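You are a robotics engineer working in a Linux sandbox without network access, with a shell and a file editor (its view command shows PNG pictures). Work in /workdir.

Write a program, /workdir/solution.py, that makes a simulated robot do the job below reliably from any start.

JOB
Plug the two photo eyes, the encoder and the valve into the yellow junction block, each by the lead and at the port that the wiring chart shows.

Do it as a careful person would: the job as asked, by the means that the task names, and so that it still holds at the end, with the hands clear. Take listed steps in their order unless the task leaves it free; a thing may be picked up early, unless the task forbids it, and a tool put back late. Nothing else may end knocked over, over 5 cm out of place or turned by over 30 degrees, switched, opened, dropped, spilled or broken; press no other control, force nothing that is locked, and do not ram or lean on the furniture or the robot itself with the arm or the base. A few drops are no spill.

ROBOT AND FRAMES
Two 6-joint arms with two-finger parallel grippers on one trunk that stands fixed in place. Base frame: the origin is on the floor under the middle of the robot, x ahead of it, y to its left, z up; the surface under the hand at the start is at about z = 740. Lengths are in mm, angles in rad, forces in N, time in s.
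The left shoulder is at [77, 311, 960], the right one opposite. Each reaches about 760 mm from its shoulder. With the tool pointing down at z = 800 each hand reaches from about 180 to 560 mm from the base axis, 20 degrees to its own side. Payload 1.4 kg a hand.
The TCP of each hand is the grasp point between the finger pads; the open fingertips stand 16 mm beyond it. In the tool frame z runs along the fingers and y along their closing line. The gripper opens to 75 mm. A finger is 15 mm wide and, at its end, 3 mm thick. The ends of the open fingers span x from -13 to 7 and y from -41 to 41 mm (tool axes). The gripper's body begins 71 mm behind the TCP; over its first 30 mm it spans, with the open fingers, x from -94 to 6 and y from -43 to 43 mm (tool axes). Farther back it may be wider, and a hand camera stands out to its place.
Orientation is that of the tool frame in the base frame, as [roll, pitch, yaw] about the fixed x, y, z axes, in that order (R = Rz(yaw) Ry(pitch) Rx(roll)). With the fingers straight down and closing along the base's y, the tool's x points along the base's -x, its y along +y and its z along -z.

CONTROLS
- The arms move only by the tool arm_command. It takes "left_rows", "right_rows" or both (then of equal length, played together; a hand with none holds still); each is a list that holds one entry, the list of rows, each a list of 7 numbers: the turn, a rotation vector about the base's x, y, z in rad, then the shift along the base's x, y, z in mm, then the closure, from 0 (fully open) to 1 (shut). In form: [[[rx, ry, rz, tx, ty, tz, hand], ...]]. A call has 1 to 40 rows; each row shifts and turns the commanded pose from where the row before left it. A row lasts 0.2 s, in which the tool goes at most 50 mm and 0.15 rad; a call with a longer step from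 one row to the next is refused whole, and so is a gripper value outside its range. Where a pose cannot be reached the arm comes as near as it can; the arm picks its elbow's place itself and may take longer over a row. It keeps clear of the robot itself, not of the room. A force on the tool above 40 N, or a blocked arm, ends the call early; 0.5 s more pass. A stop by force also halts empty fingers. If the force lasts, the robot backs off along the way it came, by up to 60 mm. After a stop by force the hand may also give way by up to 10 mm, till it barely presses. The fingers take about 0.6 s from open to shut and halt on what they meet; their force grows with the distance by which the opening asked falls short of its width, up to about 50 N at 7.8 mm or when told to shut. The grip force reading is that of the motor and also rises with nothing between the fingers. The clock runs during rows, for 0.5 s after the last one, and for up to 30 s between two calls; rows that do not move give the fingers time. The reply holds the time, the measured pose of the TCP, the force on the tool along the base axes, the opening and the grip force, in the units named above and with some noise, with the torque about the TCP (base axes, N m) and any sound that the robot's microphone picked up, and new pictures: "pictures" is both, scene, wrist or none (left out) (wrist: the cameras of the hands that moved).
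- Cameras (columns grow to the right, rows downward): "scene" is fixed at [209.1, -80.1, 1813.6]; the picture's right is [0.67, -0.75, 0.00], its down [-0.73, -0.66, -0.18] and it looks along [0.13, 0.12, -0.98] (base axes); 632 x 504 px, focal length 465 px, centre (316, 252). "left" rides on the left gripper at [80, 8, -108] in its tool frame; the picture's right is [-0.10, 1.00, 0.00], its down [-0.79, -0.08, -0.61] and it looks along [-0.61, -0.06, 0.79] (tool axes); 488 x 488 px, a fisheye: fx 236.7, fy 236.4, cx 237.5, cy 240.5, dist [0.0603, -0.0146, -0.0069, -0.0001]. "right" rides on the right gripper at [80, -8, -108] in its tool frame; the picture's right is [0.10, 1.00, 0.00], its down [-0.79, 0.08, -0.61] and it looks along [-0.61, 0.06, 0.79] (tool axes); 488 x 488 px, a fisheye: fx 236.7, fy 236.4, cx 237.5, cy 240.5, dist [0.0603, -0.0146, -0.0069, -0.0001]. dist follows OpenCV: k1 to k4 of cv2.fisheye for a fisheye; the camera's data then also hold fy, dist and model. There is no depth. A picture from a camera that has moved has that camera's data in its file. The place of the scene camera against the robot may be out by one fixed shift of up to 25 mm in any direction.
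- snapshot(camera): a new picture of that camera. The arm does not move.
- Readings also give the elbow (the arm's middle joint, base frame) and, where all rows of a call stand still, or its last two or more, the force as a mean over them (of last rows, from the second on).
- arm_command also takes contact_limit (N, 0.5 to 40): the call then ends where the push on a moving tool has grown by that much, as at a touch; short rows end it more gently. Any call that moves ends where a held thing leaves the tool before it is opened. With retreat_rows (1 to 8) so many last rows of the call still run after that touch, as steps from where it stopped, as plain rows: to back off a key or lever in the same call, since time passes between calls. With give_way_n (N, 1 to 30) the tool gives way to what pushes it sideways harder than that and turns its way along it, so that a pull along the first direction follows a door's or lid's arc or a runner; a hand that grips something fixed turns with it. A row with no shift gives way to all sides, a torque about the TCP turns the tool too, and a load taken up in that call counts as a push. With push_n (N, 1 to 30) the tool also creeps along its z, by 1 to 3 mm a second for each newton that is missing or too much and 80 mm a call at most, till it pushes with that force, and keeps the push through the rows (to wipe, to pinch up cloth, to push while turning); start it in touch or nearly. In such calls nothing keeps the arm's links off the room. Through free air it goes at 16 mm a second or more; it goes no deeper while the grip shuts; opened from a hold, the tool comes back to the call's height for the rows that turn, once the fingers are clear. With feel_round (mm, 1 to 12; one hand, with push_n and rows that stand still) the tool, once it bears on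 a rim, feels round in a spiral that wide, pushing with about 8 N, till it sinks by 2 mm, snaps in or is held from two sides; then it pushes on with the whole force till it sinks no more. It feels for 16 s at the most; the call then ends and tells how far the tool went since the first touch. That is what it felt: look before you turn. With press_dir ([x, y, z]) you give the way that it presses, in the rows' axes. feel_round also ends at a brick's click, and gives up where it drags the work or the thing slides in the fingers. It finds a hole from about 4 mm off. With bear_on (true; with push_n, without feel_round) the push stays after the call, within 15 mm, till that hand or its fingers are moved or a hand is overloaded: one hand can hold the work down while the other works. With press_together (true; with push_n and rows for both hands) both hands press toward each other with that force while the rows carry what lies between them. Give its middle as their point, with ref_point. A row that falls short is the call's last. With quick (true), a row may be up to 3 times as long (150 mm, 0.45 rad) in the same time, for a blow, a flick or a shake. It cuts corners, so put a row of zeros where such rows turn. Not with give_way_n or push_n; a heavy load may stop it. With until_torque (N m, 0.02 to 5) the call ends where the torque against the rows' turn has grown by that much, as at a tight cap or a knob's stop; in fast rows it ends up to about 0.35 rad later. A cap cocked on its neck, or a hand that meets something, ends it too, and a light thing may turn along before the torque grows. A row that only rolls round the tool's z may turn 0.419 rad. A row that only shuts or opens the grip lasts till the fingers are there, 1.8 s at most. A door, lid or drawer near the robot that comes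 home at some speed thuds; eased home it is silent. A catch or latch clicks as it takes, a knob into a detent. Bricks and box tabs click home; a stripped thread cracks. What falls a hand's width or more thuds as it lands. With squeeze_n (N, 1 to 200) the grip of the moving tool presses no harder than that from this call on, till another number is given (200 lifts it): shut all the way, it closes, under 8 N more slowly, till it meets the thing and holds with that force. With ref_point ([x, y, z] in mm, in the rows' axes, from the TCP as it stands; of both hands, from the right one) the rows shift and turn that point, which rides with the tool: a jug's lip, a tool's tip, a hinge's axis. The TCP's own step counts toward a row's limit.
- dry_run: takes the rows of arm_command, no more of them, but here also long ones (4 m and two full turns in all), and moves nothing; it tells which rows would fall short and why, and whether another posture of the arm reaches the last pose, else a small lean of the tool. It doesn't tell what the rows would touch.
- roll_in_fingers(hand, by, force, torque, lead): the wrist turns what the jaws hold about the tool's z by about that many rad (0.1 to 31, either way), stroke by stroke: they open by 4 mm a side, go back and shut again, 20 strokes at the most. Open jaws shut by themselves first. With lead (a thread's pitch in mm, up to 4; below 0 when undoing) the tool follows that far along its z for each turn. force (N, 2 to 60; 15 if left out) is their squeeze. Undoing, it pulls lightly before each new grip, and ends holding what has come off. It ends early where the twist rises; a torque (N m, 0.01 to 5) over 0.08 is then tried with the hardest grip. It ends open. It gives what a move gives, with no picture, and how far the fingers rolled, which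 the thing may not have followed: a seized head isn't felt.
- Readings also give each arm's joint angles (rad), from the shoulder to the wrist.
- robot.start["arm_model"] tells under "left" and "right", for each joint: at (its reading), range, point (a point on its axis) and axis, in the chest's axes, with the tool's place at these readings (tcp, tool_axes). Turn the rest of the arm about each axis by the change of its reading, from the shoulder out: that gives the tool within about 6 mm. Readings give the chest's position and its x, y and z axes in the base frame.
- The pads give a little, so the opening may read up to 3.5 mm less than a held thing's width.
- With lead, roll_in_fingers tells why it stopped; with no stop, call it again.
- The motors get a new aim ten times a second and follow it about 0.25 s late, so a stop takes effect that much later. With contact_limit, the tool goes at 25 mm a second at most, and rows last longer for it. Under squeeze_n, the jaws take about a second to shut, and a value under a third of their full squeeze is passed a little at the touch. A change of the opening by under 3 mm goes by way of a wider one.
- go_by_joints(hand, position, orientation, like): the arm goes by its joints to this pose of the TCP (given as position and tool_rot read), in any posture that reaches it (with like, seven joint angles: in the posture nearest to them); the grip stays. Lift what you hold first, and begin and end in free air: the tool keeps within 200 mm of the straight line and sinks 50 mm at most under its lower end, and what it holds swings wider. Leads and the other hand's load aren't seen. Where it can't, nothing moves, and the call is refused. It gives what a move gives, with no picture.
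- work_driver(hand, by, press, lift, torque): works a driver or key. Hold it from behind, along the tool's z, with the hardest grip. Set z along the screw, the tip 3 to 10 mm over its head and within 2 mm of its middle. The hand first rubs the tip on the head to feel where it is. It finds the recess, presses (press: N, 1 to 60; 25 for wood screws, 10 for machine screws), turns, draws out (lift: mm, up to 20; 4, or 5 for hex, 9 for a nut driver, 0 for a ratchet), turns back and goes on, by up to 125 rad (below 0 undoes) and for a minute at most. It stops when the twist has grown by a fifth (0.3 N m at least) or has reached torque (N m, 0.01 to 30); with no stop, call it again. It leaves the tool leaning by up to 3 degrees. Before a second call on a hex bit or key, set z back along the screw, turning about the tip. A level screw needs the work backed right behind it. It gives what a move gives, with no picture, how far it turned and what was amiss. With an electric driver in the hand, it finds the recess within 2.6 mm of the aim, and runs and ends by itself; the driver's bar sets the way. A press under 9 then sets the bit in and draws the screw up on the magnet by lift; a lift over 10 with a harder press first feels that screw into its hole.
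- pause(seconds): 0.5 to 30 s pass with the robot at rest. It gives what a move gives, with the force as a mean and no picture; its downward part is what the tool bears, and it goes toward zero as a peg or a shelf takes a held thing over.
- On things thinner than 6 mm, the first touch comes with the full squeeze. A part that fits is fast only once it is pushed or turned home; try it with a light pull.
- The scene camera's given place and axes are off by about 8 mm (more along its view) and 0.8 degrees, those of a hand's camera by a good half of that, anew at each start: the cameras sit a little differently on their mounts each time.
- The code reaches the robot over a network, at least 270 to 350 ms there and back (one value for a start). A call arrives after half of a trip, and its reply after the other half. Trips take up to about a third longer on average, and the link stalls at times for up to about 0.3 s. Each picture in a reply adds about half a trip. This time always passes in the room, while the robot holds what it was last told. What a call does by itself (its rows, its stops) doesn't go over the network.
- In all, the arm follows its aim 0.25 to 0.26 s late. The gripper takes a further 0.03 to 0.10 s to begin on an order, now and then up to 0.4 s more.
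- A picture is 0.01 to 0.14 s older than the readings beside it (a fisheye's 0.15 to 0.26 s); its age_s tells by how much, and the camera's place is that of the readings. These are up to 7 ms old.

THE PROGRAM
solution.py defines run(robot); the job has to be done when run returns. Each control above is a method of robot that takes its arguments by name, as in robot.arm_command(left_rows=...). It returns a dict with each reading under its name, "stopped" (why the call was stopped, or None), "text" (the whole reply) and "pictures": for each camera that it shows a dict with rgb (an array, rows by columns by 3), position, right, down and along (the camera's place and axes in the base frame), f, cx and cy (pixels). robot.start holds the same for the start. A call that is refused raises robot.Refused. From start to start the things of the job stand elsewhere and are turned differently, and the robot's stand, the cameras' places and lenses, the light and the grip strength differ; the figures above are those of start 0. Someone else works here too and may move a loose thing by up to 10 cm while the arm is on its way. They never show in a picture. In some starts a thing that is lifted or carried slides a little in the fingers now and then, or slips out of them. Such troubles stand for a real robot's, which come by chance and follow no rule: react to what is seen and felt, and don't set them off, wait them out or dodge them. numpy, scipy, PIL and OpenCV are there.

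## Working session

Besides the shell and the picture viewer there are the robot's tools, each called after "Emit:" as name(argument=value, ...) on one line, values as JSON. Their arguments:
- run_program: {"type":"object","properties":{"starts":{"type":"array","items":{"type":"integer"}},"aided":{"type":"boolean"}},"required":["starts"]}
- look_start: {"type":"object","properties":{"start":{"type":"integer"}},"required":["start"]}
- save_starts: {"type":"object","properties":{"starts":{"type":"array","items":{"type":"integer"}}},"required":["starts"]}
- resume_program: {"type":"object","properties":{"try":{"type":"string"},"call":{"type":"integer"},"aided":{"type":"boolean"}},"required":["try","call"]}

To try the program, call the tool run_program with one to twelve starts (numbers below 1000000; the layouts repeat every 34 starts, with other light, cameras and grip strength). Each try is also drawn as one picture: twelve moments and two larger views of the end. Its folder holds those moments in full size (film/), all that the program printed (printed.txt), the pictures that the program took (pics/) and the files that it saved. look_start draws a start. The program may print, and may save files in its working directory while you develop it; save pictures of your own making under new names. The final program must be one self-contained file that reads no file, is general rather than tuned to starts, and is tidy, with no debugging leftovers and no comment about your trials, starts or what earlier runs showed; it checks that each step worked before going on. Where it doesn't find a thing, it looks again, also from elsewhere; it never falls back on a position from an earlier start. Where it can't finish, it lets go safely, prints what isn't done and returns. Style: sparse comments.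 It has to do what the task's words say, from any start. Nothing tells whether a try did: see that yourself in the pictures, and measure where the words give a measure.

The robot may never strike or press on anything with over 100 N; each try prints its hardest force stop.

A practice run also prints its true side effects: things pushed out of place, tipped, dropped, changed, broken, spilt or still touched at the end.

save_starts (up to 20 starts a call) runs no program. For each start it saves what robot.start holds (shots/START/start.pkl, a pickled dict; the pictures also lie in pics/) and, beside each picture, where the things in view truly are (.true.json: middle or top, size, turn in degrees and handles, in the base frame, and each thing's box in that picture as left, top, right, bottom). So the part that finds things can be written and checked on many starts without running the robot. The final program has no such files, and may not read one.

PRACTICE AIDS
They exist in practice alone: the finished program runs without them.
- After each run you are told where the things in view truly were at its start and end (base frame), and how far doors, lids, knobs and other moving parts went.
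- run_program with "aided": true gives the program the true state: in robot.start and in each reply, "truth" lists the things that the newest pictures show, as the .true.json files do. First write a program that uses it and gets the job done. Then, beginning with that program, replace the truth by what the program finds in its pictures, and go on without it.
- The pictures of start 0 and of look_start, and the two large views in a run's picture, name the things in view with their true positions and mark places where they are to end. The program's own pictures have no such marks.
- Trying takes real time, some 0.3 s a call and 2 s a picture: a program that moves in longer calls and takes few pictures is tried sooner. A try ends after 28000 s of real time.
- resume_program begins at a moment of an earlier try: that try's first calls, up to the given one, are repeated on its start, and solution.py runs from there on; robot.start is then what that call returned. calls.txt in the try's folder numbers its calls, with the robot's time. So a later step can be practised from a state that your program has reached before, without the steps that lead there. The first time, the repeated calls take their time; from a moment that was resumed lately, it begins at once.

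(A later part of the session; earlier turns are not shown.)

```bash
cd /workdir && wc -l src/* && cat build.sh && cat src/a_head.py src/b_cam.py src/c_model.py
```

```text
   46 src/a_head.py
   61 src/b_cam.py
  223 src/c_model.py
   40 src/d_plate.py
  101 src/e_see.py
   99 src/e_spot.py
   64 src/f_kin.py
  148 src/g_arm.py
  207 src/h_plan.py
  416 src/j_job.py
 1405 total
#!/bin/bash
# build.sh [dev|final] [extra file]
cd /workdir
if [ "$1" = final ]; then cat src/*.py | grep -v '# dev$' > solution.py; else cat src/a_head.py dev/devlog.py $(ls src/*.py | grep -v a_head) $2 > solution.py; fi
python3 -m py_compile solution.py && wc -l solution.py
"""Wires two photo eyes, an encoder and a valve to the junction block."""
import copy
from collections import namedtuple
from contextlib import contextmanager, suppress

import cv2
import numpy as np
from scipy.optimize import least_squares
from scipy.spatial.transform import Rotation

X, Y, Z = np.eye(3)
BENCH_Z = 740
Plug = namedtuple('Plug', 'centre tip score')


class Trouble(Exception):
    """A step did not work out."""


def turn(v):
    return Rotation.from_rotvec(np.asarray(v, float)).as_matrix()


def rotvec(R):
    return Rotation.from_matrix(R).as_rotvec()


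def norm(v):
    return np.linalg.norm(v, axis=-1)


def unit(v):
    v = np.asarray(v, float)
    return v / (norm(v)[..., None] + 1e-12)


def heading(degrees):
    a = np.radians(degrees)
    return np.stack([np.cos(a), np.sin(a), np.zeros_like(a)], -1)


def pitched(azimuth, pitch):
    """Tool axes for fingers raised from straight down by pitch, toward azimuth (degrees)."""
    return turn(Z * np.radians(azimuth)) @ turn(-Y * np.radians(pitch)) @ np.diag([-1., 1, -1])


class Camera:
    def __init__(self, picture):
        self.rgb = picture['rgb']
        self.image = self.rgb.astype(np.float32)
        self.t = np.array(picture['position'], float)
        self.R = Rotation.from_matrix(np.c_[picture['right'], picture['down'], picture['along']]).as_matrix()
        self.f = np.array([picture['f'], picture.get('fy', picture['f'])])
        self.c = np.array([picture['cx'], picture['cy']], float)
        self.k = np.array(picture['dist'], float)
        self.hidden, self.tones = np.zeros(self.rgb.shape[:2], np.uint8), {}

    def at(self, R, t):
        cam = copy.copy(self)
        cam.R, cam.t = R, np.array(t, float)
        return cam

    def within(self, R, t):
        """This camera in the frame that has axes R and origin t."""
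        return self.at(R.T @ self.R, (self.t - t) @ R)

    def moved(self, x, pivot):
        """This camera after the world has shifted by x[:3] and turned by x[3:] about pivot."""
        Q = turn(x[3:])
        return self.within(Q, pivot + x[:3] - Q @ pivot)

    def without(self, shapes):
        """This camera with the convex shapes (lists of corners) hidden too."""
        cam = copy.copy(self)
        cam.hidden, cam.tones = self.hidden.copy(), {}
        for corners in shapes:
            if ((corners - self.t) @ self.R[:, 2] > 0).all():
                cv2.fillConvexPoly(cam.hidden, cv2.convexHull(self.project(corners).round().astype(np.int32)), 1)
        return cam

    def stretch(self, angle):
        a, k = angle * angle, self.k
        return 1 + a * (k[0] + a * (k[1] + a * (k[2] + a * k[3])))

    def project(self, P):
        v = (np.asarray(P, float) - self.t) @ self.R
        r = np.hypot(v[..., 0], v[..., 1]) + 1e-12
        angle = np.minimum(np.arctan2(r, v[..., 2]), 1.5)
        return v[..., :2] * (angle * self.stretch(angle) / r)[..., None] * self.f + self.c

    def shows(self, uv, margin=5):
        inside = (uv > margin).all(-1) & (uv < np.array(self.rgb.shape[1::-1]) - margin).all(-1)
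        return inside & (norm(uv - self.c) < 265 - margin)

    def ray(self, uv):
        m = (np.asarray(uv, float) - self.c) / self.f
        r = norm(m) + 1e-12
        angle = r
        for _ in range(6):
            angle = r / self.stretch(angle)
        return np.concatenate([m * (np.sin(angle) / r)[..., None], np.cos(angle)[..., None]], -1) @ self.R.T

    def at_height(self, uv, z):
        v = self.ray(uv)
        return self.t + v * ((z - self.t[2]) / v[..., 2])[..., None]


# colour of each material: log brightness, log blue/red, log green/magenta
LOOKS = dict(unknown=(0, 0, 0), table=(-.1, .42, .03), steel=(0, .03, 0), yellow=(0, -1.3, .5), navy=(-.95, .4, 0),
             black=(-1.1, 0, 0), red=(-.5, -1, -.55), blue=(-.2, 1.1, -.1), label=(.25, 0, 0), brass=(-.2, -.7, .15),
             hole=(-.8, 0, 0), green=(-.3, .35, .6), orange=(-.05, -1.2, -.1), purple=(-.5, .5, -.6))
MATS = list(LOOKS)
LOOK = np.array([LOOKS[m] for m in MATS], float)
SPREAD = np.array([.35, .12, .08])


def features(rgb):
    l = np.log(rgb.astype(np.float32) + 15)
    r, g, b = l[..., 0], l[..., 1], l[..., 2]
    return np.stack([np.log(rgb.astype(np.float32).mean(-1) + 15), b - r, g - (r + b) / 2], -1)


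def sample(img, uv):
    shape = uv.shape[:-1]
    uv = uv.reshape(-1, 2).astype(np.float32)
    n = len(uv)
    uv = np.concatenate([uv, np.zeros((512 - n % 512, 2), np.float32)]).reshape(-1, 512, 2)
    out = cv2.remap(img, uv[..., 0], uv[..., 1], cv2.INTER_LINEAR, borderMode=cv2.BORDER_REPLICATE)
    return out.reshape(-1, *img.shape[2:])[:n].reshape(*shape, *img.shape[2:])


class Box:
    def __init__(self, mat, x, y, z):
        self.mat, self.lo, self.hi = MATS.index(mat), np.array([x[0], y[0], z[0]], float), np.array([x[1], y[1], z[1]], float)

    def hit(self, o, d):
        a, b = (self.lo - o) / d, (self.hi - o) / d
        near = np.minimum(a, b)
        t = near.max(1)
        return np.where((t < np.maximum(a, b).min(1)) & (t > 0), t, np.inf), near.argmax(1)

    def edges(self, eye, counts):
        P, T = [], []
        for k in range(3):
            n = counts[k]
            i, j = (k + 1) % 3, (k + 2) % 3
            for a in (self.lo, self.hi) if n else ():
                for b in (self.lo, self.hi):
                    p = np.empty((n, 3))
                    p[:, k] = np.linspace(self.lo[k] + 1.5, self.hi[k] - 1.5, n + 2)[1:-1]
                    p[:, i], p[:, j] = a[i], b[j]
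                    P.append(p)
                    T.append(np.tile(np.eye(3)[k], (n, 1)))
        return np.vstack(P), np.vstack(T)

    def counts(self):
        return [0 if s < 5 else int(min(s / 2.5, 14 + s / 6)) for s in self.hi - self.lo]


class Cyl:
    def __init__(self, mat, axis, centre, r, span, r_end=None):
        self.mat, self.k, self.r, self.span = MATS.index(mat), axis, r, span
        self.ij = [i for i in range(3) if i != axis]
        self.c = np.array(centre, float)
        self.taper = 0 if r_end is None else (r_end - r) / (span[1] - span[0])
        self.lo, self.hi = np.insert(self.c - r, axis, span[0]), np.insert(self.c + r, axis, span[1])

    def radius(self, along):
        return self.r + self.taper * (along - self.span[0])

    def hit(self, o, d):
        q, e, r, s = o[self.ij] - self.c, d[:, self.ij], self.radius(o[self.k]), self.taper * d[:, self.k]
        a, b = (e * e).sum(1) - s * s, e @ q - s * r
        disc = b * b - a * (q @ q - r * r)
        root = np.sqrt(np.maximum(disc, 0))
        ends = (np.array(self.span)[:, None] - o[self.k]) / d[:, self.k]
        side, cap = (-b - root) / a, ends.min(0)
        t = np.maximum(side, cap)
        ok = (disc > 0) & (t < np.minimum((root - b) / a, ends.max(0))) & (t > 0)
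        return np.where(ok, t, np.inf), (cap > side).astype(int)

    def edges(self, eye, counts):
        n, m = counts
        q = eye[self.ij] - self.c
        graze = np.arctan2(q[1], q[0]) + np.array([-1, 1]) * np.arccos(np.clip(self.radius(eye[self.k]) / (np.hypot(*q) + 1e-9), -1, 1))
        ring = (np.arange(n) + .5) * 2 * np.pi / n + graze[0]
        ang = np.r_[ring, ring, np.repeat(graze, m)]
        out = np.c_[np.cos(ang), np.sin(ang)]
        P, T = np.zeros((2, len(ang), 3))
        P[:, self.k] = np.r_[np.repeat(self.span, n), np.tile(np.linspace(*self.span, m + 2)[1:-1], 2)]
        P[:, self.ij] = self.c + self.radius(P[:, self.k, None]) * out
        T[:2 * n, self.ij] = out[:2 * n, ::-1] * [-1, 1]
        T[2 * n:, self.ij] = self.taper * out[2 * n:]
        T[2 * n:, self.k] = 1
        return P, T

    def counts(self):
        h = self.span[1] - self.span[0]
        return int(self.density * (6 + 2 * self.r)), 0 if h < 3 else int(self.density * h / 1.5)

    density = 1


def corners(lo, hi):
    return np.stack(np.meshgrid(*np.c_[lo, hi]), -1).reshape(-1, 3)


def cast(solids, o, d):
    d = np.where(np.abs(d) < 1e-9, 1e-9, d)
    t, mat, face = np.full(len(d), np.inf), np.zeros(len(d), int), np.full(len(d), -1)
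    for i, s in enumerate(solids):
        ts, f = s.hit(o, d)
        m = ts < t
        t[m], mat[m], face[m] = ts[m], s.mat, 3 * i + f[m]
    return t, mat, face


class Outline:
    """The edges of a model that a camera sees, with the change of colour across each."""

    def __init__(self, cam, solids, plain=(), hidden=None, counts=None):
        counts = counts or [s.counts() for s in solids]
        P, T = map(np.vstack, zip(*[s.edges(cam.t, c) for s, c in zip(solids, counts)]))
        uv = cam.project(P)
        tang = cam.project(P + .5 * T) - uv
        size = norm(tang)
        n = np.c_[tang[:, 1], -tang[:, 0]] / (size[:, None] + 1e-9)
        idx = np.flatnonzero(cam.shows(uv) & (size > .08))
        if hidden is not None:
            idx = idx[sample(hidden, uv[idx]) == 0]
        P, uv, n, size = P[idx], uv[idx], n[idx], size[idx]
        everything = list(solids) + list(plain)
        dist = norm(P - cam.t)
        seen = cast(everything, cam.t, (P - cam.t) / dist[:, None])[0] > dist - .3
        (_, m0, f0), (_, m1, f1), (_, m2, f2), (_, m3, f3) = (cast(everything, cam.t, cam.ray(uv + k * n)) for k in (-1.6, -.15, .15, 1.6))
        diff = (LOOK[m3] - LOOK[m0]) / SPREAD
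        strength = norm(diff)
        signed = strength > np.where((m0 > 0) & (m3 > 0), 1, 2.5)
        ok = seen & (f1 != f2) & (f0 != f3) & (m0 == m1) & (m2 == m3)
        self.weight = (np.where(signed, np.minimum(strength / 3, 1), np.where(m0 == m3, .2, .5)) * np.minimum(size * 3, 1))[ok]
        self.axis = (diff / (strength[:, None] + 1e-9) / SPREAD * signed[:, None])[ok]
        self.expect = np.where(signed, np.clip(strength, 1.5, 5), 1.5)[ok]
        self.idx, self.P, self.n, self.signed = idx[ok], P[ok], n[ok], signed[ok]

    def response(self, step):
        """How well colour steps (points, ..., 3) match the expected ones, from 0 to 1."""
        shape = (-1,) + (1,) * (step.ndim - 2)
        along = np.maximum((step * self.axis.reshape(*shape, 3)).sum(-1), 0)
        s = np.where(self.signed.reshape(shape), along, norm(step / SPREAD))
        return np.tanh(s / (.6 * self.expect.reshape(shape)))

    def match(self, cam, reach):
        """Pixel positions of the picture's edges next to the model's, and how sure each is."""
        uv = cam.project(self.P)
        s = np.arange(-reach - 2.5, reach + 2.51, .5)
        at = uv[:, None] + s[:, None] * self.n[:, None]
        side = self.n[:, None, ::-1] * [.7, -.7]
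        rgb = sum(sample(cam.image, at + k * side) for k in (-1, 0, 1)) / 3
        f = features(rgb)
        rows = np.arange(len(uv))
        grad = norm(rgb[:, 6:-4] - rgb[:, 4:-6])
        resp = self.response(f[:, 8:-2] - f[:, 2:-8])
        s = s[5:-5]
        peak = np.zeros(grad.shape, bool)
        peak[:, 1:-1] = (grad[:, 1:-1] >= grad[:, :-2]) & (grad[:, 1:-1] > grad[:, 2:])
        score = peak * resp * np.exp(-.5 * (s / reach) ** 2) * (grad / (grad.max(1, keepdims=True) + 1e-6)) ** .3
        k = np.clip(score.argmax(1), 1, len(s) - 2)
        a, b, c = grad[rows, k - 1], grad[rows, k], grad[rows, k + 1]
        shift = s[k] + .25 * np.clip((a - c) / np.minimum(a - 2 * b + c, -1e-6), -1, 1)
        return uv + shift[:, None] * self.n, resp[rows, k] * peak[rows, k]


def jacobian(cam, P, pivot):
    uv = cam.project(P)
    moves = [np.broadcast_to(e, P.shape) for e in np.eye(3)] + [np.cross(e, P - pivot) for e in np.eye(3)]
    return uv, np.stack([(cam.project(P + m * h) - uv) / h for m, h in zip(moves, [.1] * 3 + [1e-3] * 3)], -1)


def climb(score, spread, tries):
    """The values within the spread that score best, by cross-entropy search."""
    rng = np.random.default_rng(0)
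    mean, cov = np.zeros(len(spread)), np.diag(spread ** 2)
    for _ in range(7):
        guesses = mean + rng.standard_normal((tries, len(spread))) @ np.linalg.cholesky(cov).T
        best = guesses[np.argsort(-score(guesses, cov))[:tries // 40]]
        mean, cov = best.mean(0), np.cov(best.T) * 1.3 + np.diag(spread ** 2) * 1e-4
    return mean


def search(cam, outline, pivot, spread):
    """The camera that lays the outline best on the picture, within the given spread."""
    pick = np.random.default_rng(0).choice(len(outline.P), min(350, len(outline.P)), False, outline.weight / outline.weight.sum())
    part = copy.copy(outline)
    for name in ('P', 'n', 'axis', 'expect', 'signed', 'weight'):
        setattr(part, name, getattr(outline, name)[pick])
    uv, J = jacobian(cam, part.P, pivot)
    f = features(cam.rgb)

    def score(x, cov):
        blur = float(np.clip(np.median(np.sqrt(np.einsum('nik,kl,nil->n', J, cov, J))) / 4, 1, 5))
        smooth = cv2.GaussianBlur(f, (0, 0), blur)
        at, off = uv[:, None] + (J @ x.T).transpose(0, 2, 1), part.n[:, None] * blur
        step = sample(smooth, at + off) - sample(smooth, at - off)
        return part.weight @ part.response(step * .8) / part.weight.sum() - .003 * ((x / spread) ** 2).sum(1)

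    return cam.moved(climb(score, spread, 1500), pivot)


def refine(cam, make_outline, pivot, spread, reaches=(5, 3, 2, 1.5)):
    """Fits the camera to the picture's edges. Returns it, the share of edges found and its covariance."""
    total = np.zeros(6)
    for reach in reaches:
        outline = make_outline(cam)
        if len(outline.P) < 30:
            return cam, 0., np.diag(spread ** 2)
        found, sure = outline.match(cam, reach)
        uv, J = jacobian(cam, outline.P, pivot)
        A, b = np.einsum('ni,nik->nk', outline.n, J), ((found - uv) * outline.n).sum(1)
        x = np.zeros(6)
        for scale in np.geomspace(reach * .6, max(.45, reach * .15), 6):
            r = b - A @ x
            w = outline.weight * sure / (1 + (r / scale) ** 2) ** 2
            H = (A.T * w) @ A + np.diag(1 / spread ** 2)
            x = np.linalg.solve(H, (A.T * w) @ b - total / spread ** 2)
        total += x
        cam = cam.moved(x, pivot)
    share = outline.weight @ (sure * (np.abs(b - A @ x) < .9)) / outline.weight.sum()
    return cam, share, np.linalg.inv(H)
```

```bash
cd /workdir && cat src/j_job.py
```

```text
WIRING = [Lead('black', 'valve', 'D', -1), Lead('orange', 'near eye', 'C', 1), Lead('purple', 'encoder', 'F', -1), Lead('green', 'far eye', 'A', 1)]
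LANE_STARTS, LANE_ENDS = ((100, 38), (142, 38)), ((80, 558), (125, 558))  # for the plugs of the leads laid out on either side
COLOURS = ('green', 'orange', 'purple', 'black')
PUSHES = ((6, 10), (8, 14), (9, 18), (10, 22))  # mm past the socket's rim, N


def places(x, y, step):
    """Where the centre of a lying plug could be within these ranges."""
    x, y = combine(np.arange(*x, step), np.arange(*y, step))
    return np.c_[x, y, 7 + 10 * ((np.abs(x) < 64) & (np.abs(y) < 359))]


class Job:
    def __init__(self, robot):
        self.robot, self.room, self.rng = robot, Room(), np.random.default_rng(0)
        self.fit = np.r_[430, 0, BENCH_Z, np.zeros(13)]
        self.arms = [Arm(robot, side, self.fit[:3]) for side in ('left', 'right')]
        self.misses, self.taken = [], None

    def park(self, arm):
        if np.abs(arm.q - arm.rest).max() > .15:
            arm.travel(arm.rest, self.room)

    def move(self, arm, q, speed=45):
        self.park(self.arms[arm is self.arms[0]])
        arm.travel(q, self.room, speed)

    def aim(self, arm, eye, azimuth=0, pitch=10):
        """Brings an arm's camera to a place, pitched further up where need be."""
        R = np.array([pitched(azimuth, pitch + more) for more in range(0, 40, 5)])
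        q, ok = arm.true.solve(np.array(eye) - R @ arm.eye.t, R)
        self.move(arm, q[ok.argmax()])

    def locate(self, arm, cam, doubt, keep=True):
        """The camera as the plate in its picture places it, or None. Improves the arms' calibration."""
        placed, share = register(cam, self.room.solids, doubt)
        log('  reg', share, placed.t - cam.t, np.degrees(rotvec(placed.R @ cam.R.T)))  # dev
        dump('reg', arm, placed, share=share, seated=dict(self.room.seated))  # dev
        if share < .4:
            return None
        if keep:
            arm.sightings.append((arm.q, *arm.tool(placed)))
            self.fit = calibrate(self.arms, self.fit)
        return placed

    def find_plate(self):
        for arm in self.arms:
            pictures = [arm.eye.rgb]
            for x, y in ((330, 200), (380, 60), (260, 330), (260, 100)):
                self.aim(arm, (np.array([x, y * arm.sign, 1080]) - self.fit[:3]) @ turn(Z * self.fit[3]))
                pictures.append(arm.look().rgb)
                mount, contrast = locate_camera(arm.eye, pictures, arm.read('grip_width'))
                log('mount', mount, contrast)  # dev
                if contrast < .35:
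                    continue
                arm.eye = arm.eye.at(arm.eye.R, mount)
                place = spot_block(arm.camera())
                if place is not None:
                    cam = arm.camera().within(turn(Z * place[3]), place[:3])
                    if not self.arms[0].sightings:
                        self.fit[:4] += np.r_[turn(Z * self.fit[3]) @ place[:3], place[3]]
                        self.fit = calibrate(self.arms, self.fit)
                    if self.locate(arm, cam, 1.3):
                        break
            else:
                raise Trouble(f'the {arm.side} hand does not find the junction block')
            arm.width = 10
            for eye, azimuth in (((0, 250, 280), -70), ((0, 60, 280), 70)):
                self.aim(arm, np.array(eye) * [1, arm.sign, 1], azimuth * arm.sign, 0)
                self.locate(arm, arm.look(), 1.3)
            log('fit', self.fit[:3], np.degrees(self.fit[3:]))  # dev

    def masked(self, cam, colour):
        shapes = [corners(*stalk) for stalk in self.room.stalks()]
        return cam.without(shapes + FITTINGS if colour == 'black' else shapes)

    def view(self, x, y):
        """A picture of the bench from above that place."""
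        arm = self.arms[0 if y > 0 else 1]
        arm.width = 10
        height = max([330] + [top[2] + 180 for _, top in self.room.arches()])
        self.aim(arm, (min(x, x + 440 - self.fit[0]), y, height))
        cam = self.locate(arm, arm.look(), .6, len(arm.sightings) < 5) or arm.camera()
        dump('view', arm, cam, seated=dict(self.room.seated))  # dev
        self.viewer = arm  # dev
        return cam

    def loose(self, cams, colour):
        plugs = find_plugs([self.masked(cam, colour) for cam in cams], colour, places((-150, 400), (-620, 620), 3))
        log('search', colour, *[(p.centre, p.tip, round(p.score, 2)) for p in plugs], truths(self, self.viewer, colour))  # dev
        dump('search', self.viewer, cams[-1], colour=colour, plugs=plugs, seated=dict(self.room.seated))  # dev
        return [plug for plug in plugs if all(norm(plug.centre - miss) > 20 for miss in self.misses)]

    def search(self, colour, y, pointing):
        """A loose plug of this lead, by choice one that points left (1) or right (-1), and the views that show it."""
        side, y = np.sign(y), np.clip(abs(y), 90, 370)
        cams = [self.view(-70, side * (y + 80))]
        for k, (x, y) in enumerate(((-70, y - 80), (-10, y), (-70, 480 - y), (-70, -120), (-70, -350))):
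            cams.append(self.view(x, side * y))
            plugs = [plug for plug in self.loose(cams, colour) if plug.score > (.48, .42, .42, .38, .36)[k]]
            plugs = [plug for plug in plugs if plug.tip[1] * pointing > .3] or plugs * (k > 3 or k > 1 and colour in self.room.seated.values())
            if plugs:
                return plugs[0], [self.masked(cam, 'black') for cam in cams]
        self.misses = []
        raise Trouble(f'no loose {colour} plug is to be seen')

    def hover(self, grasp, colour, plug):
        """Looks at a plug from close by and returns where it lies."""
        arm = grasp.arm
        p, R, out = grasp.pose(plug)
        arm.width = 18 if grasp.neck else 30
        self.move(arm, arm.true.solve(p + 90 * out, R, arm.true.solve(p, R)[0])[0])
        self.locate(arm, arm.look(), .5)
        cam = self.masked(arm.camera(), colour)
        plugs = find_plugs([cam], colour, places(*(plug.centre[:2, None] + [-120, 120]), 2))
        log('hover', *[(p.centre, p.tip, round(p.score, 2)) for p in plugs])  # dev
        dump('hover', arm, cam, colour=colour, plugs=plugs)  # dev
        plugs = [seen for seen in plugs if seen.score > (.4 if same(seen, plug) else .55)]
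        if not plugs:
            self.misses.append(plug.centre)
            raise Trouble(f'the {colour} plug is not where it seemed')
        return min(plugs, key=lambda seen: norm(seen.centre - plug.centre) / 200 - seen.score)

    def follow(self, grasp, colour, plug):
        """Where the plug lies now, seen between the fingertips."""
        arm = grasp.arm
        cam = self.masked(arm.look(), colour)
        plug = fit_plug([cam], colour, plug.centre, plug.tip, (3.5, 3.5, 0, 0, 0, .12))
        log(' near', plug.centre, plug.tip, plug.score, (arm.pose[0] - grasp.pose(plug)[0]) @ arm.pose[1], arm.read('force'))  # dev
        dump('near', arm, cam, colour=colour, plugs=[plug])  # dev
        if plug.score < .33:
            raise Trouble(f'lost sight of the {colour} plug')
        return plug

    def pick(self, grasp, colour, plug, heights=(40, 14, 10)):
        """Takes a lying plug and returns how it sits in the tool frame."""
        for height in heights:
            p, R, out = grasp.pose(plug)
            grasp.arm.line(p + height * out, R, 20 if height > 20 else 4.5)
            plug = self.follow(grasp, colour, plug)
        grasp.arm.grip(14 if grasp.neck else 21 + abs(grasp.skew) / 4)
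        return self.clasp(grasp, colour, plug)

    def clasp(self, grasp, colour, plug):
        arm = grasp.arm
        p, R, out = grasp.pose(plug)
        arm.line(p - 2 * out, R, 3)
        log(' down', (arm.pose[0] - p) @ R, (arm.pose[0] - p)[2], arm.read('force'))  # dev
        q = arm.q
        pressed = arm.loaded(q, -3 * Z * (norm(arm.read('force')) < 15))
        arm.play([pressed], 5, q)
        arm.grip(0)
        at, axes = arm.pose
        log(' shut', (at - p) @ R, (at - p)[2], np.degrees(rotvec(axes @ R.T)) @ R, arm.read('grip_width'), arm.read('force'))  # dev
        dump('shut', arm, arm.look()); log('  ', truths(self, arm, colour, plug.centre))  # dev
        arm.play([q], 5, pressed)
        if not (grasp.neck or 10 < arm.read('grip_width') < 14.5):
            raise Trouble(f'the fingers missed the {colour} plug')
        tip = unit(plug.tip @ axes * [1, 0, 1])
        held = Plug((plug.centre - p) @ R * [1, 0, 1] + 1.8 * grasp.flip * np.cross(tip, Y), tip, 1)
        self.taken = at, axes
        arm.line(at + 35 * Z, axes, 10)
        return self.in_hand(arm, arm.look(), colour, held)

    def in_hand(self, arm, cam, colour, held):
        p, R = arm.tool(cam)
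        cam = cam.within(R, p)
        seen = fit_held(cam, colour, held)
        log('  held', seen.centre, seen.tip, seen.score, arm.read('grip_width'))  # dev
        dump('held', arm, cam, colour=colour, plugs=[seen], prior=held)  # dev
        if seen.score < .33:
            raise Trouble(f'the {colour} plug has slipped')
        return seen

    def lower(self, arm, p, R):
        """Carries what the hand holds to the bench."""
        arm.travel(arm.true.solve(p + 40 * Z, R, arm.true.solve(p, R)[0])[0], self.room, 30)
        arm.line(p + 10 * Z, R)
        self.taken = None
        arm.line(p - Z, R, 3)

    def set_down(self, grasp, held, rest, via=()):
        p, R, _ = grasp._replace(lean=rest.lean, skew=0).pose(rest)
        p[2] = max(p[2], (rest.centre - R @ held.centre)[2])
        if len(via):
            grasp.arm.line(p + 55 * Z, R, 15, via + p - rest.centre)
        self.lower(grasp.arm, p, R)

    def regrasp(self, grasp, colour, held, rest):
        """Swings the hand to the slant for the socket while its half open fingers fence the plug in."""
        arm = grasp.arm
        arm.grip(17)
        p, R = arm.pose
        laid = Plug((p + R @ held.centre) * [1, 1, 0] + 7 * Z, unit(R @ held.tip * [1, 1, 0]), 1)
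        p, R, _ = grasp_pose(laid.centre, laid.tip, np.linspace(grasp.slant, SLANT, 7), 1, np.full(7, rest.lean))
        arm.play(arm.true.nearest(p + 3 * Z, R, arm.q), 25)
        cam = self.masked(arm.look(), colour)
        plugs = find_plugs([cam], colour, places(*(laid.centre[:2, None] + [-45, 45]), 2))
        log('caged', laid.centre, *[(p.centre, p.tip, round(p.score, 2)) for p in plugs])  # dev
        dump('near', arm, cam, colour=colour, plugs=plugs)  # dev
        if not plugs or plugs[0].tip @ laid.tip < .7:
            raise Trouble(f'the {colour} plug has sprung away')
        grasp = Grasp(arm, SLANT, 1, rest.lean, 0, np.clip(np.degrees(np.cross(plugs[0].tip, laid.tip)[2]), -25, 25))
        if norm((grasp.pose(plugs[0])[0] - arm.pose[0])[:2]) < 4:
            return self.clasp(grasp, colour, plugs[0])
        arm.grip(28)
        return self.pick(grasp, colour, plugs[0], (25, 14, 10))

    def let_go(self, arm):
        arm.grip(24)
        arm.shift(50 * unit(Z - arm.pose[1][:, 2]))

    def sight(self, arm, colour, held, doubt, keep):
        """The tool's true pose and the plug in its fingers, seen over the plate."""
        cam = arm.look()
        seen = self.in_hand(arm, cam, colour, held)
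        if seen.tip @ held.tip < .985 or norm(seen.centre - held.centre) > 9:
            raise Trouble(f'the {colour} plug has slid in the fingers')
        p, R = arm.pose
        cam = cam.without([p + plug_corners(seen, 30) @ R.T])
        placed = self.locate(arm, cam, doubt, keep) or self.locate(arm, cam, 1, False)
        if placed is None:
            raise Trouble('the plate is not recognised from close by')
        return (*arm.tool(placed), seen)

    def align(self, arm, colour, held, target, gaps):
        """Brings the pin's end upright over the target. Returns its height over it."""
        for k in range(len(gaps) + 4):
            p, R, seen = self.sight(arm, colour, held, *((.5, True) if k == 0 and len(gaps) > 2 else (.25, False)))
            pin = seen.centre + 24 * seen.tip
            error = p + R @ pin - target
            log(' align', error, R @ seen.tip, truths(self, arm, colour, target))  # dev
            if k >= len(gaps) and norm(error[:2]) < .7 + .3 * (k - len(gaps)) and 0 < error[2] < 6:
                return error[2]
            axes = turn(np.cross(R @ seen.tip, -Z) * (k < len(gaps) - 1)) @ R
            at, now = arm.pose
            goal = target + gaps[min(k, len(gaps) - 1)] * Z - axes @ pin
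            arm.line(at + now @ R.T @ (goal - p), now @ R.T @ axes, 8)
        raise Trouble('the plug does not come to stand over its socket')

    def push(self, arm, colour, held, socket, gap):
        """Pushes the plug down from that height. True if it is then fast in the socket."""
        def press(depth, force):
            nonlocal asked
            q = arm.loaded(arm.true.solve(p - (gap + depth) * Z, R, start)[0], -force * Z)
            arm.play([q], 6, asked)
            asked = asked if arm.short else q

        def offset():
            at, axes, seen = self.sight(arm, colour, held, .9, False)
            log(' push', at + axes @ seen.centre - socket, axes @ seen.tip, arm.pose[0] - p, arm.read('force'), arm.heard, truths(self, arm, colour, socket))  # dev
            return at + axes @ seen.centre - socket

        start = asked = arm.q
        p, R = arm.pose
        arm.heard = ''
        try:
            for step in ((.5, 0), (2, 3), (4, 6)):
                press(*step)
            if offset()[2] > 22.8:
                return False
            for step in PUSHES:
                if 'snap' not in arm.heard:
                    press(*step)
            seat = offset() - SEAT * Z
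            return 'snap' in arm.heard and abs(seat[2]) < 2.5 and norm(seat) < 12
        finally:
            if not arm.reply['stopped']:
                arm.play([arm.q], 10, asked)

    def is_seated(self, cam, colour, name):
        socket = SOCKETS[name]
        seen = fit_outline(cam, colour, Plug(socket + SEAT * Z, -Z, 1), np.cross(Z, socket - cam.t), (.5, 1, 4, .06, .02, .001))
        log('seated', name, seen.centre - socket, seen.score)  # dev
        dump('seated', self.arms[0] if DEV['pic'].get('left', (0,))[0] > DEV['pic'].get('right', (0,))[0] else self.arms[1], cam, colour=colour, plugs=[seen], name=name)  # dev
        return seen.score > .3 and abs(seen.centre[2] - socket[2] - SEAT) < 3

    def insert(self, arm, colour, held, name, pose):
        socket = SOCKETS[name]
        self.move(arm, arm.true.solve(*pose)[0], 30)
        ahead = unit(arm.pose[1][:, 2] * [1, 1, 0])
        for k, probe in enumerate((0, -2.5, 2.5, -5, 5)):
            gap = self.align(arm, colour, held, socket + probe * ahead, (5, 3) if k else (16, 8, 3))
            if self.push(arm, colour, held, socket, gap):
                self.room.seated[name], self.taken = colour, None
                arm.grip(24)
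                arm.shift(-45 * arm.pose[1][:, 2], 10)
                self.is_seated(self.locate(arm, arm.look(), .4, False) or arm.camera(), colour, name)
                return
            arm.shift(8 * Z, 5)
        raise Trouble(f'the {colour} plug does not go into {name}')

    def recover(self):
        """Lays a held plug back where it was taken, and raises the hands."""
        for arm in self.arms:
            if arm.width == 0 and self.taken:
                with suppress(Trouble):
                    arm.shift(25 * Z, 10)
                with suppress(Trouble):
                    self.lower(arm, *self.taken)
            if arm.pose[0][2] < 150 or arm.width == 0:
                for _ in range(3):
                    with suppress(Trouble):
                        arm.shift(3 * Z)
                        self.let_go(arm)
                        break
        self.taken = None

    def take(self, colour, plug, plan):
        """Picks a plug up. Returns where it lay, the grasp, how it sits in it and where to set it down, if anywhere."""
        for _ in range(3):
            grasp, rest = plan(plug)
            plug, before = self.hover(grasp, colour, plug), plug
            if same(plug, before):
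                return plug, grasp, self.pick(grasp, colour, plug), rest
        raise Trouble(f'the {colour} plug does not lie still')

    def attempts(self, count):
        """Counts tries, each of which is to be made under the guard that comes with it, and with more luck in its plan."""
        @contextmanager
        def guard():
            try:
                yield
            except Trouble as trouble:
                say(trouble)  # dev
                troubles.append(trouble)
                self.recover()

        troubles, self.misses = [], []
        for _ in range(2 * count):
            if len(troubles) < count:
                yield guard(), lambda: self.rng.uniform(0, 12 * len(troubles))

    def slide_out(self, lead, trailing, start, end):
        """Draws a lead lengthwise to its device's side, so that its trailing plug comes to lie before the block."""
        start, end = (np.array([x, y * lead.side, 7.]) for x, y in (start, end))
        for guard, luck in self.attempts(3):
            with guard:
                plug, _ = self.search(lead.colour, 270 * lead.side, lead.side)
                plug, grasp, held, rest = self.take(lead.colour, plug, lambda at: plan_slide(self.room, self.arms, at, end, luck))
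                self.set_down(grasp, held, rest, sweep(plug.centre, trailing, start, lead.side))
                self.let_go(grasp.arm)
                say(lead.colour, 'slid out')  # dev
                return

    def lay_out(self):
        """Parts the leads, the foremost first, so that none has to be carried across another later."""
        for _ in range(3):
            cams = [self.view(-70, y) for y in (-380, -150, 150, 380)]
            leading, trailing = {}, {}
            for lead in self.room.leads:
                plugs = self.loose(cams, lead.colour)
                leading[lead], trailing[lead] = (next((plug.centre for plug in plugs if plug.tip[1] * side > .3), np.array([200, 260 * side, 7])) for side in (lead.side, -lead.side))
            astray = [lead for lead in leading if leading[lead][1] * lead.side < 450]
            if not astray:
                return
            for lead in sorted(astray, key=lambda lead: leading[lead][0]):
                behind = any(other.side == lead.side and trailing[other][0] < trailing[lead][0] for other in trailing)
                self.slide_out(lead, trailing[lead], LANE_STARTS[behind], LANE_ENDS[self.is_outer(lead)])

    def is_outer(self, lead):
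        return any(other.side == lead.side and abs(SOCKETS[other.device][1]) < abs(SOCKETS[lead.device][1]) for other in self.room.leads)

    def connect(self, lead, name):
        """Brings one plug of a lead into the named socket."""
        colour, others = lead.colour, set(COLOURS) - {lead.colour}
        stances = {arm: pose for arm in self.arms if (pose := stance(self.room, arm, name))}
        other, y, pointing = (lead.device, 40, -1) if name == lead.port else (lead.port, 440, 1)
        anchor = SOCKETS[other] if other in self.room.seated else None
        for guard, luck in self.attempts(4 if stances else 0):
            with guard:
                plug, cams = self.search(colour, y * lead.side, pointing * lead.side)
                _, grasp, held, rest = self.take(colour, plug, lambda at: plan_pick(self.room, self.arms, list(stances), at, lambda: resting_places(at, cams, others, anchor), luck))
                if rest:
                    self.set_down(grasp, held, rest)
                    if not turns_in_hand(grasp, stances):
                        self.let_go(grasp.arm)
                        say(colour, 'fetched')  # dev
                        continue
                    held = self.regrasp(grasp, colour, held, rest)
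                self.insert(grasp.arm, colour, held, name, stances[grasp.arm])
                say(colour, name, 'in')  # dev
                return

    def inspect(self):
        """Looks at all sockets, and forgets the plugs that are no longer in them."""
        for arm in self.arms:
            for y in (250, 60):
                arm.width = 10
                self.aim(arm, (-150, y * arm.sign, 240), 0, 35)
                cam = self.locate(arm, arm.look(), .6, False)
                for name, colour in list(self.room.seated.items()):
                    if cam and abs(SOCKETS[name][1] - y * arm.sign) <= 60:
                        self.is_seated(cam, colour, name)

    def wire(self):
        """Does the block first, so that no loop stands over a loose plug, and the inner leads before the outer ones."""
        leads = sorted(self.room.leads, key=self.is_outer)
        for lead, name in [(lead, lead.port) for lead in leads] + [(lead, lead.device) for lead in leads]:
            if name not in self.room.seated:
                self.connect(lead, name)


def same(plug, other):
    return norm(plug.centre - other.centre) < 20 and plug.tip @ other.tip > .95


def run(robot):
    job = Job(robot)
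    job.find_plate()
    job.room.leads = WIRING
    job.lay_out()
    job.wire()
    job.inspect()
    for arm in job.arms:
        job.park(arm)
```

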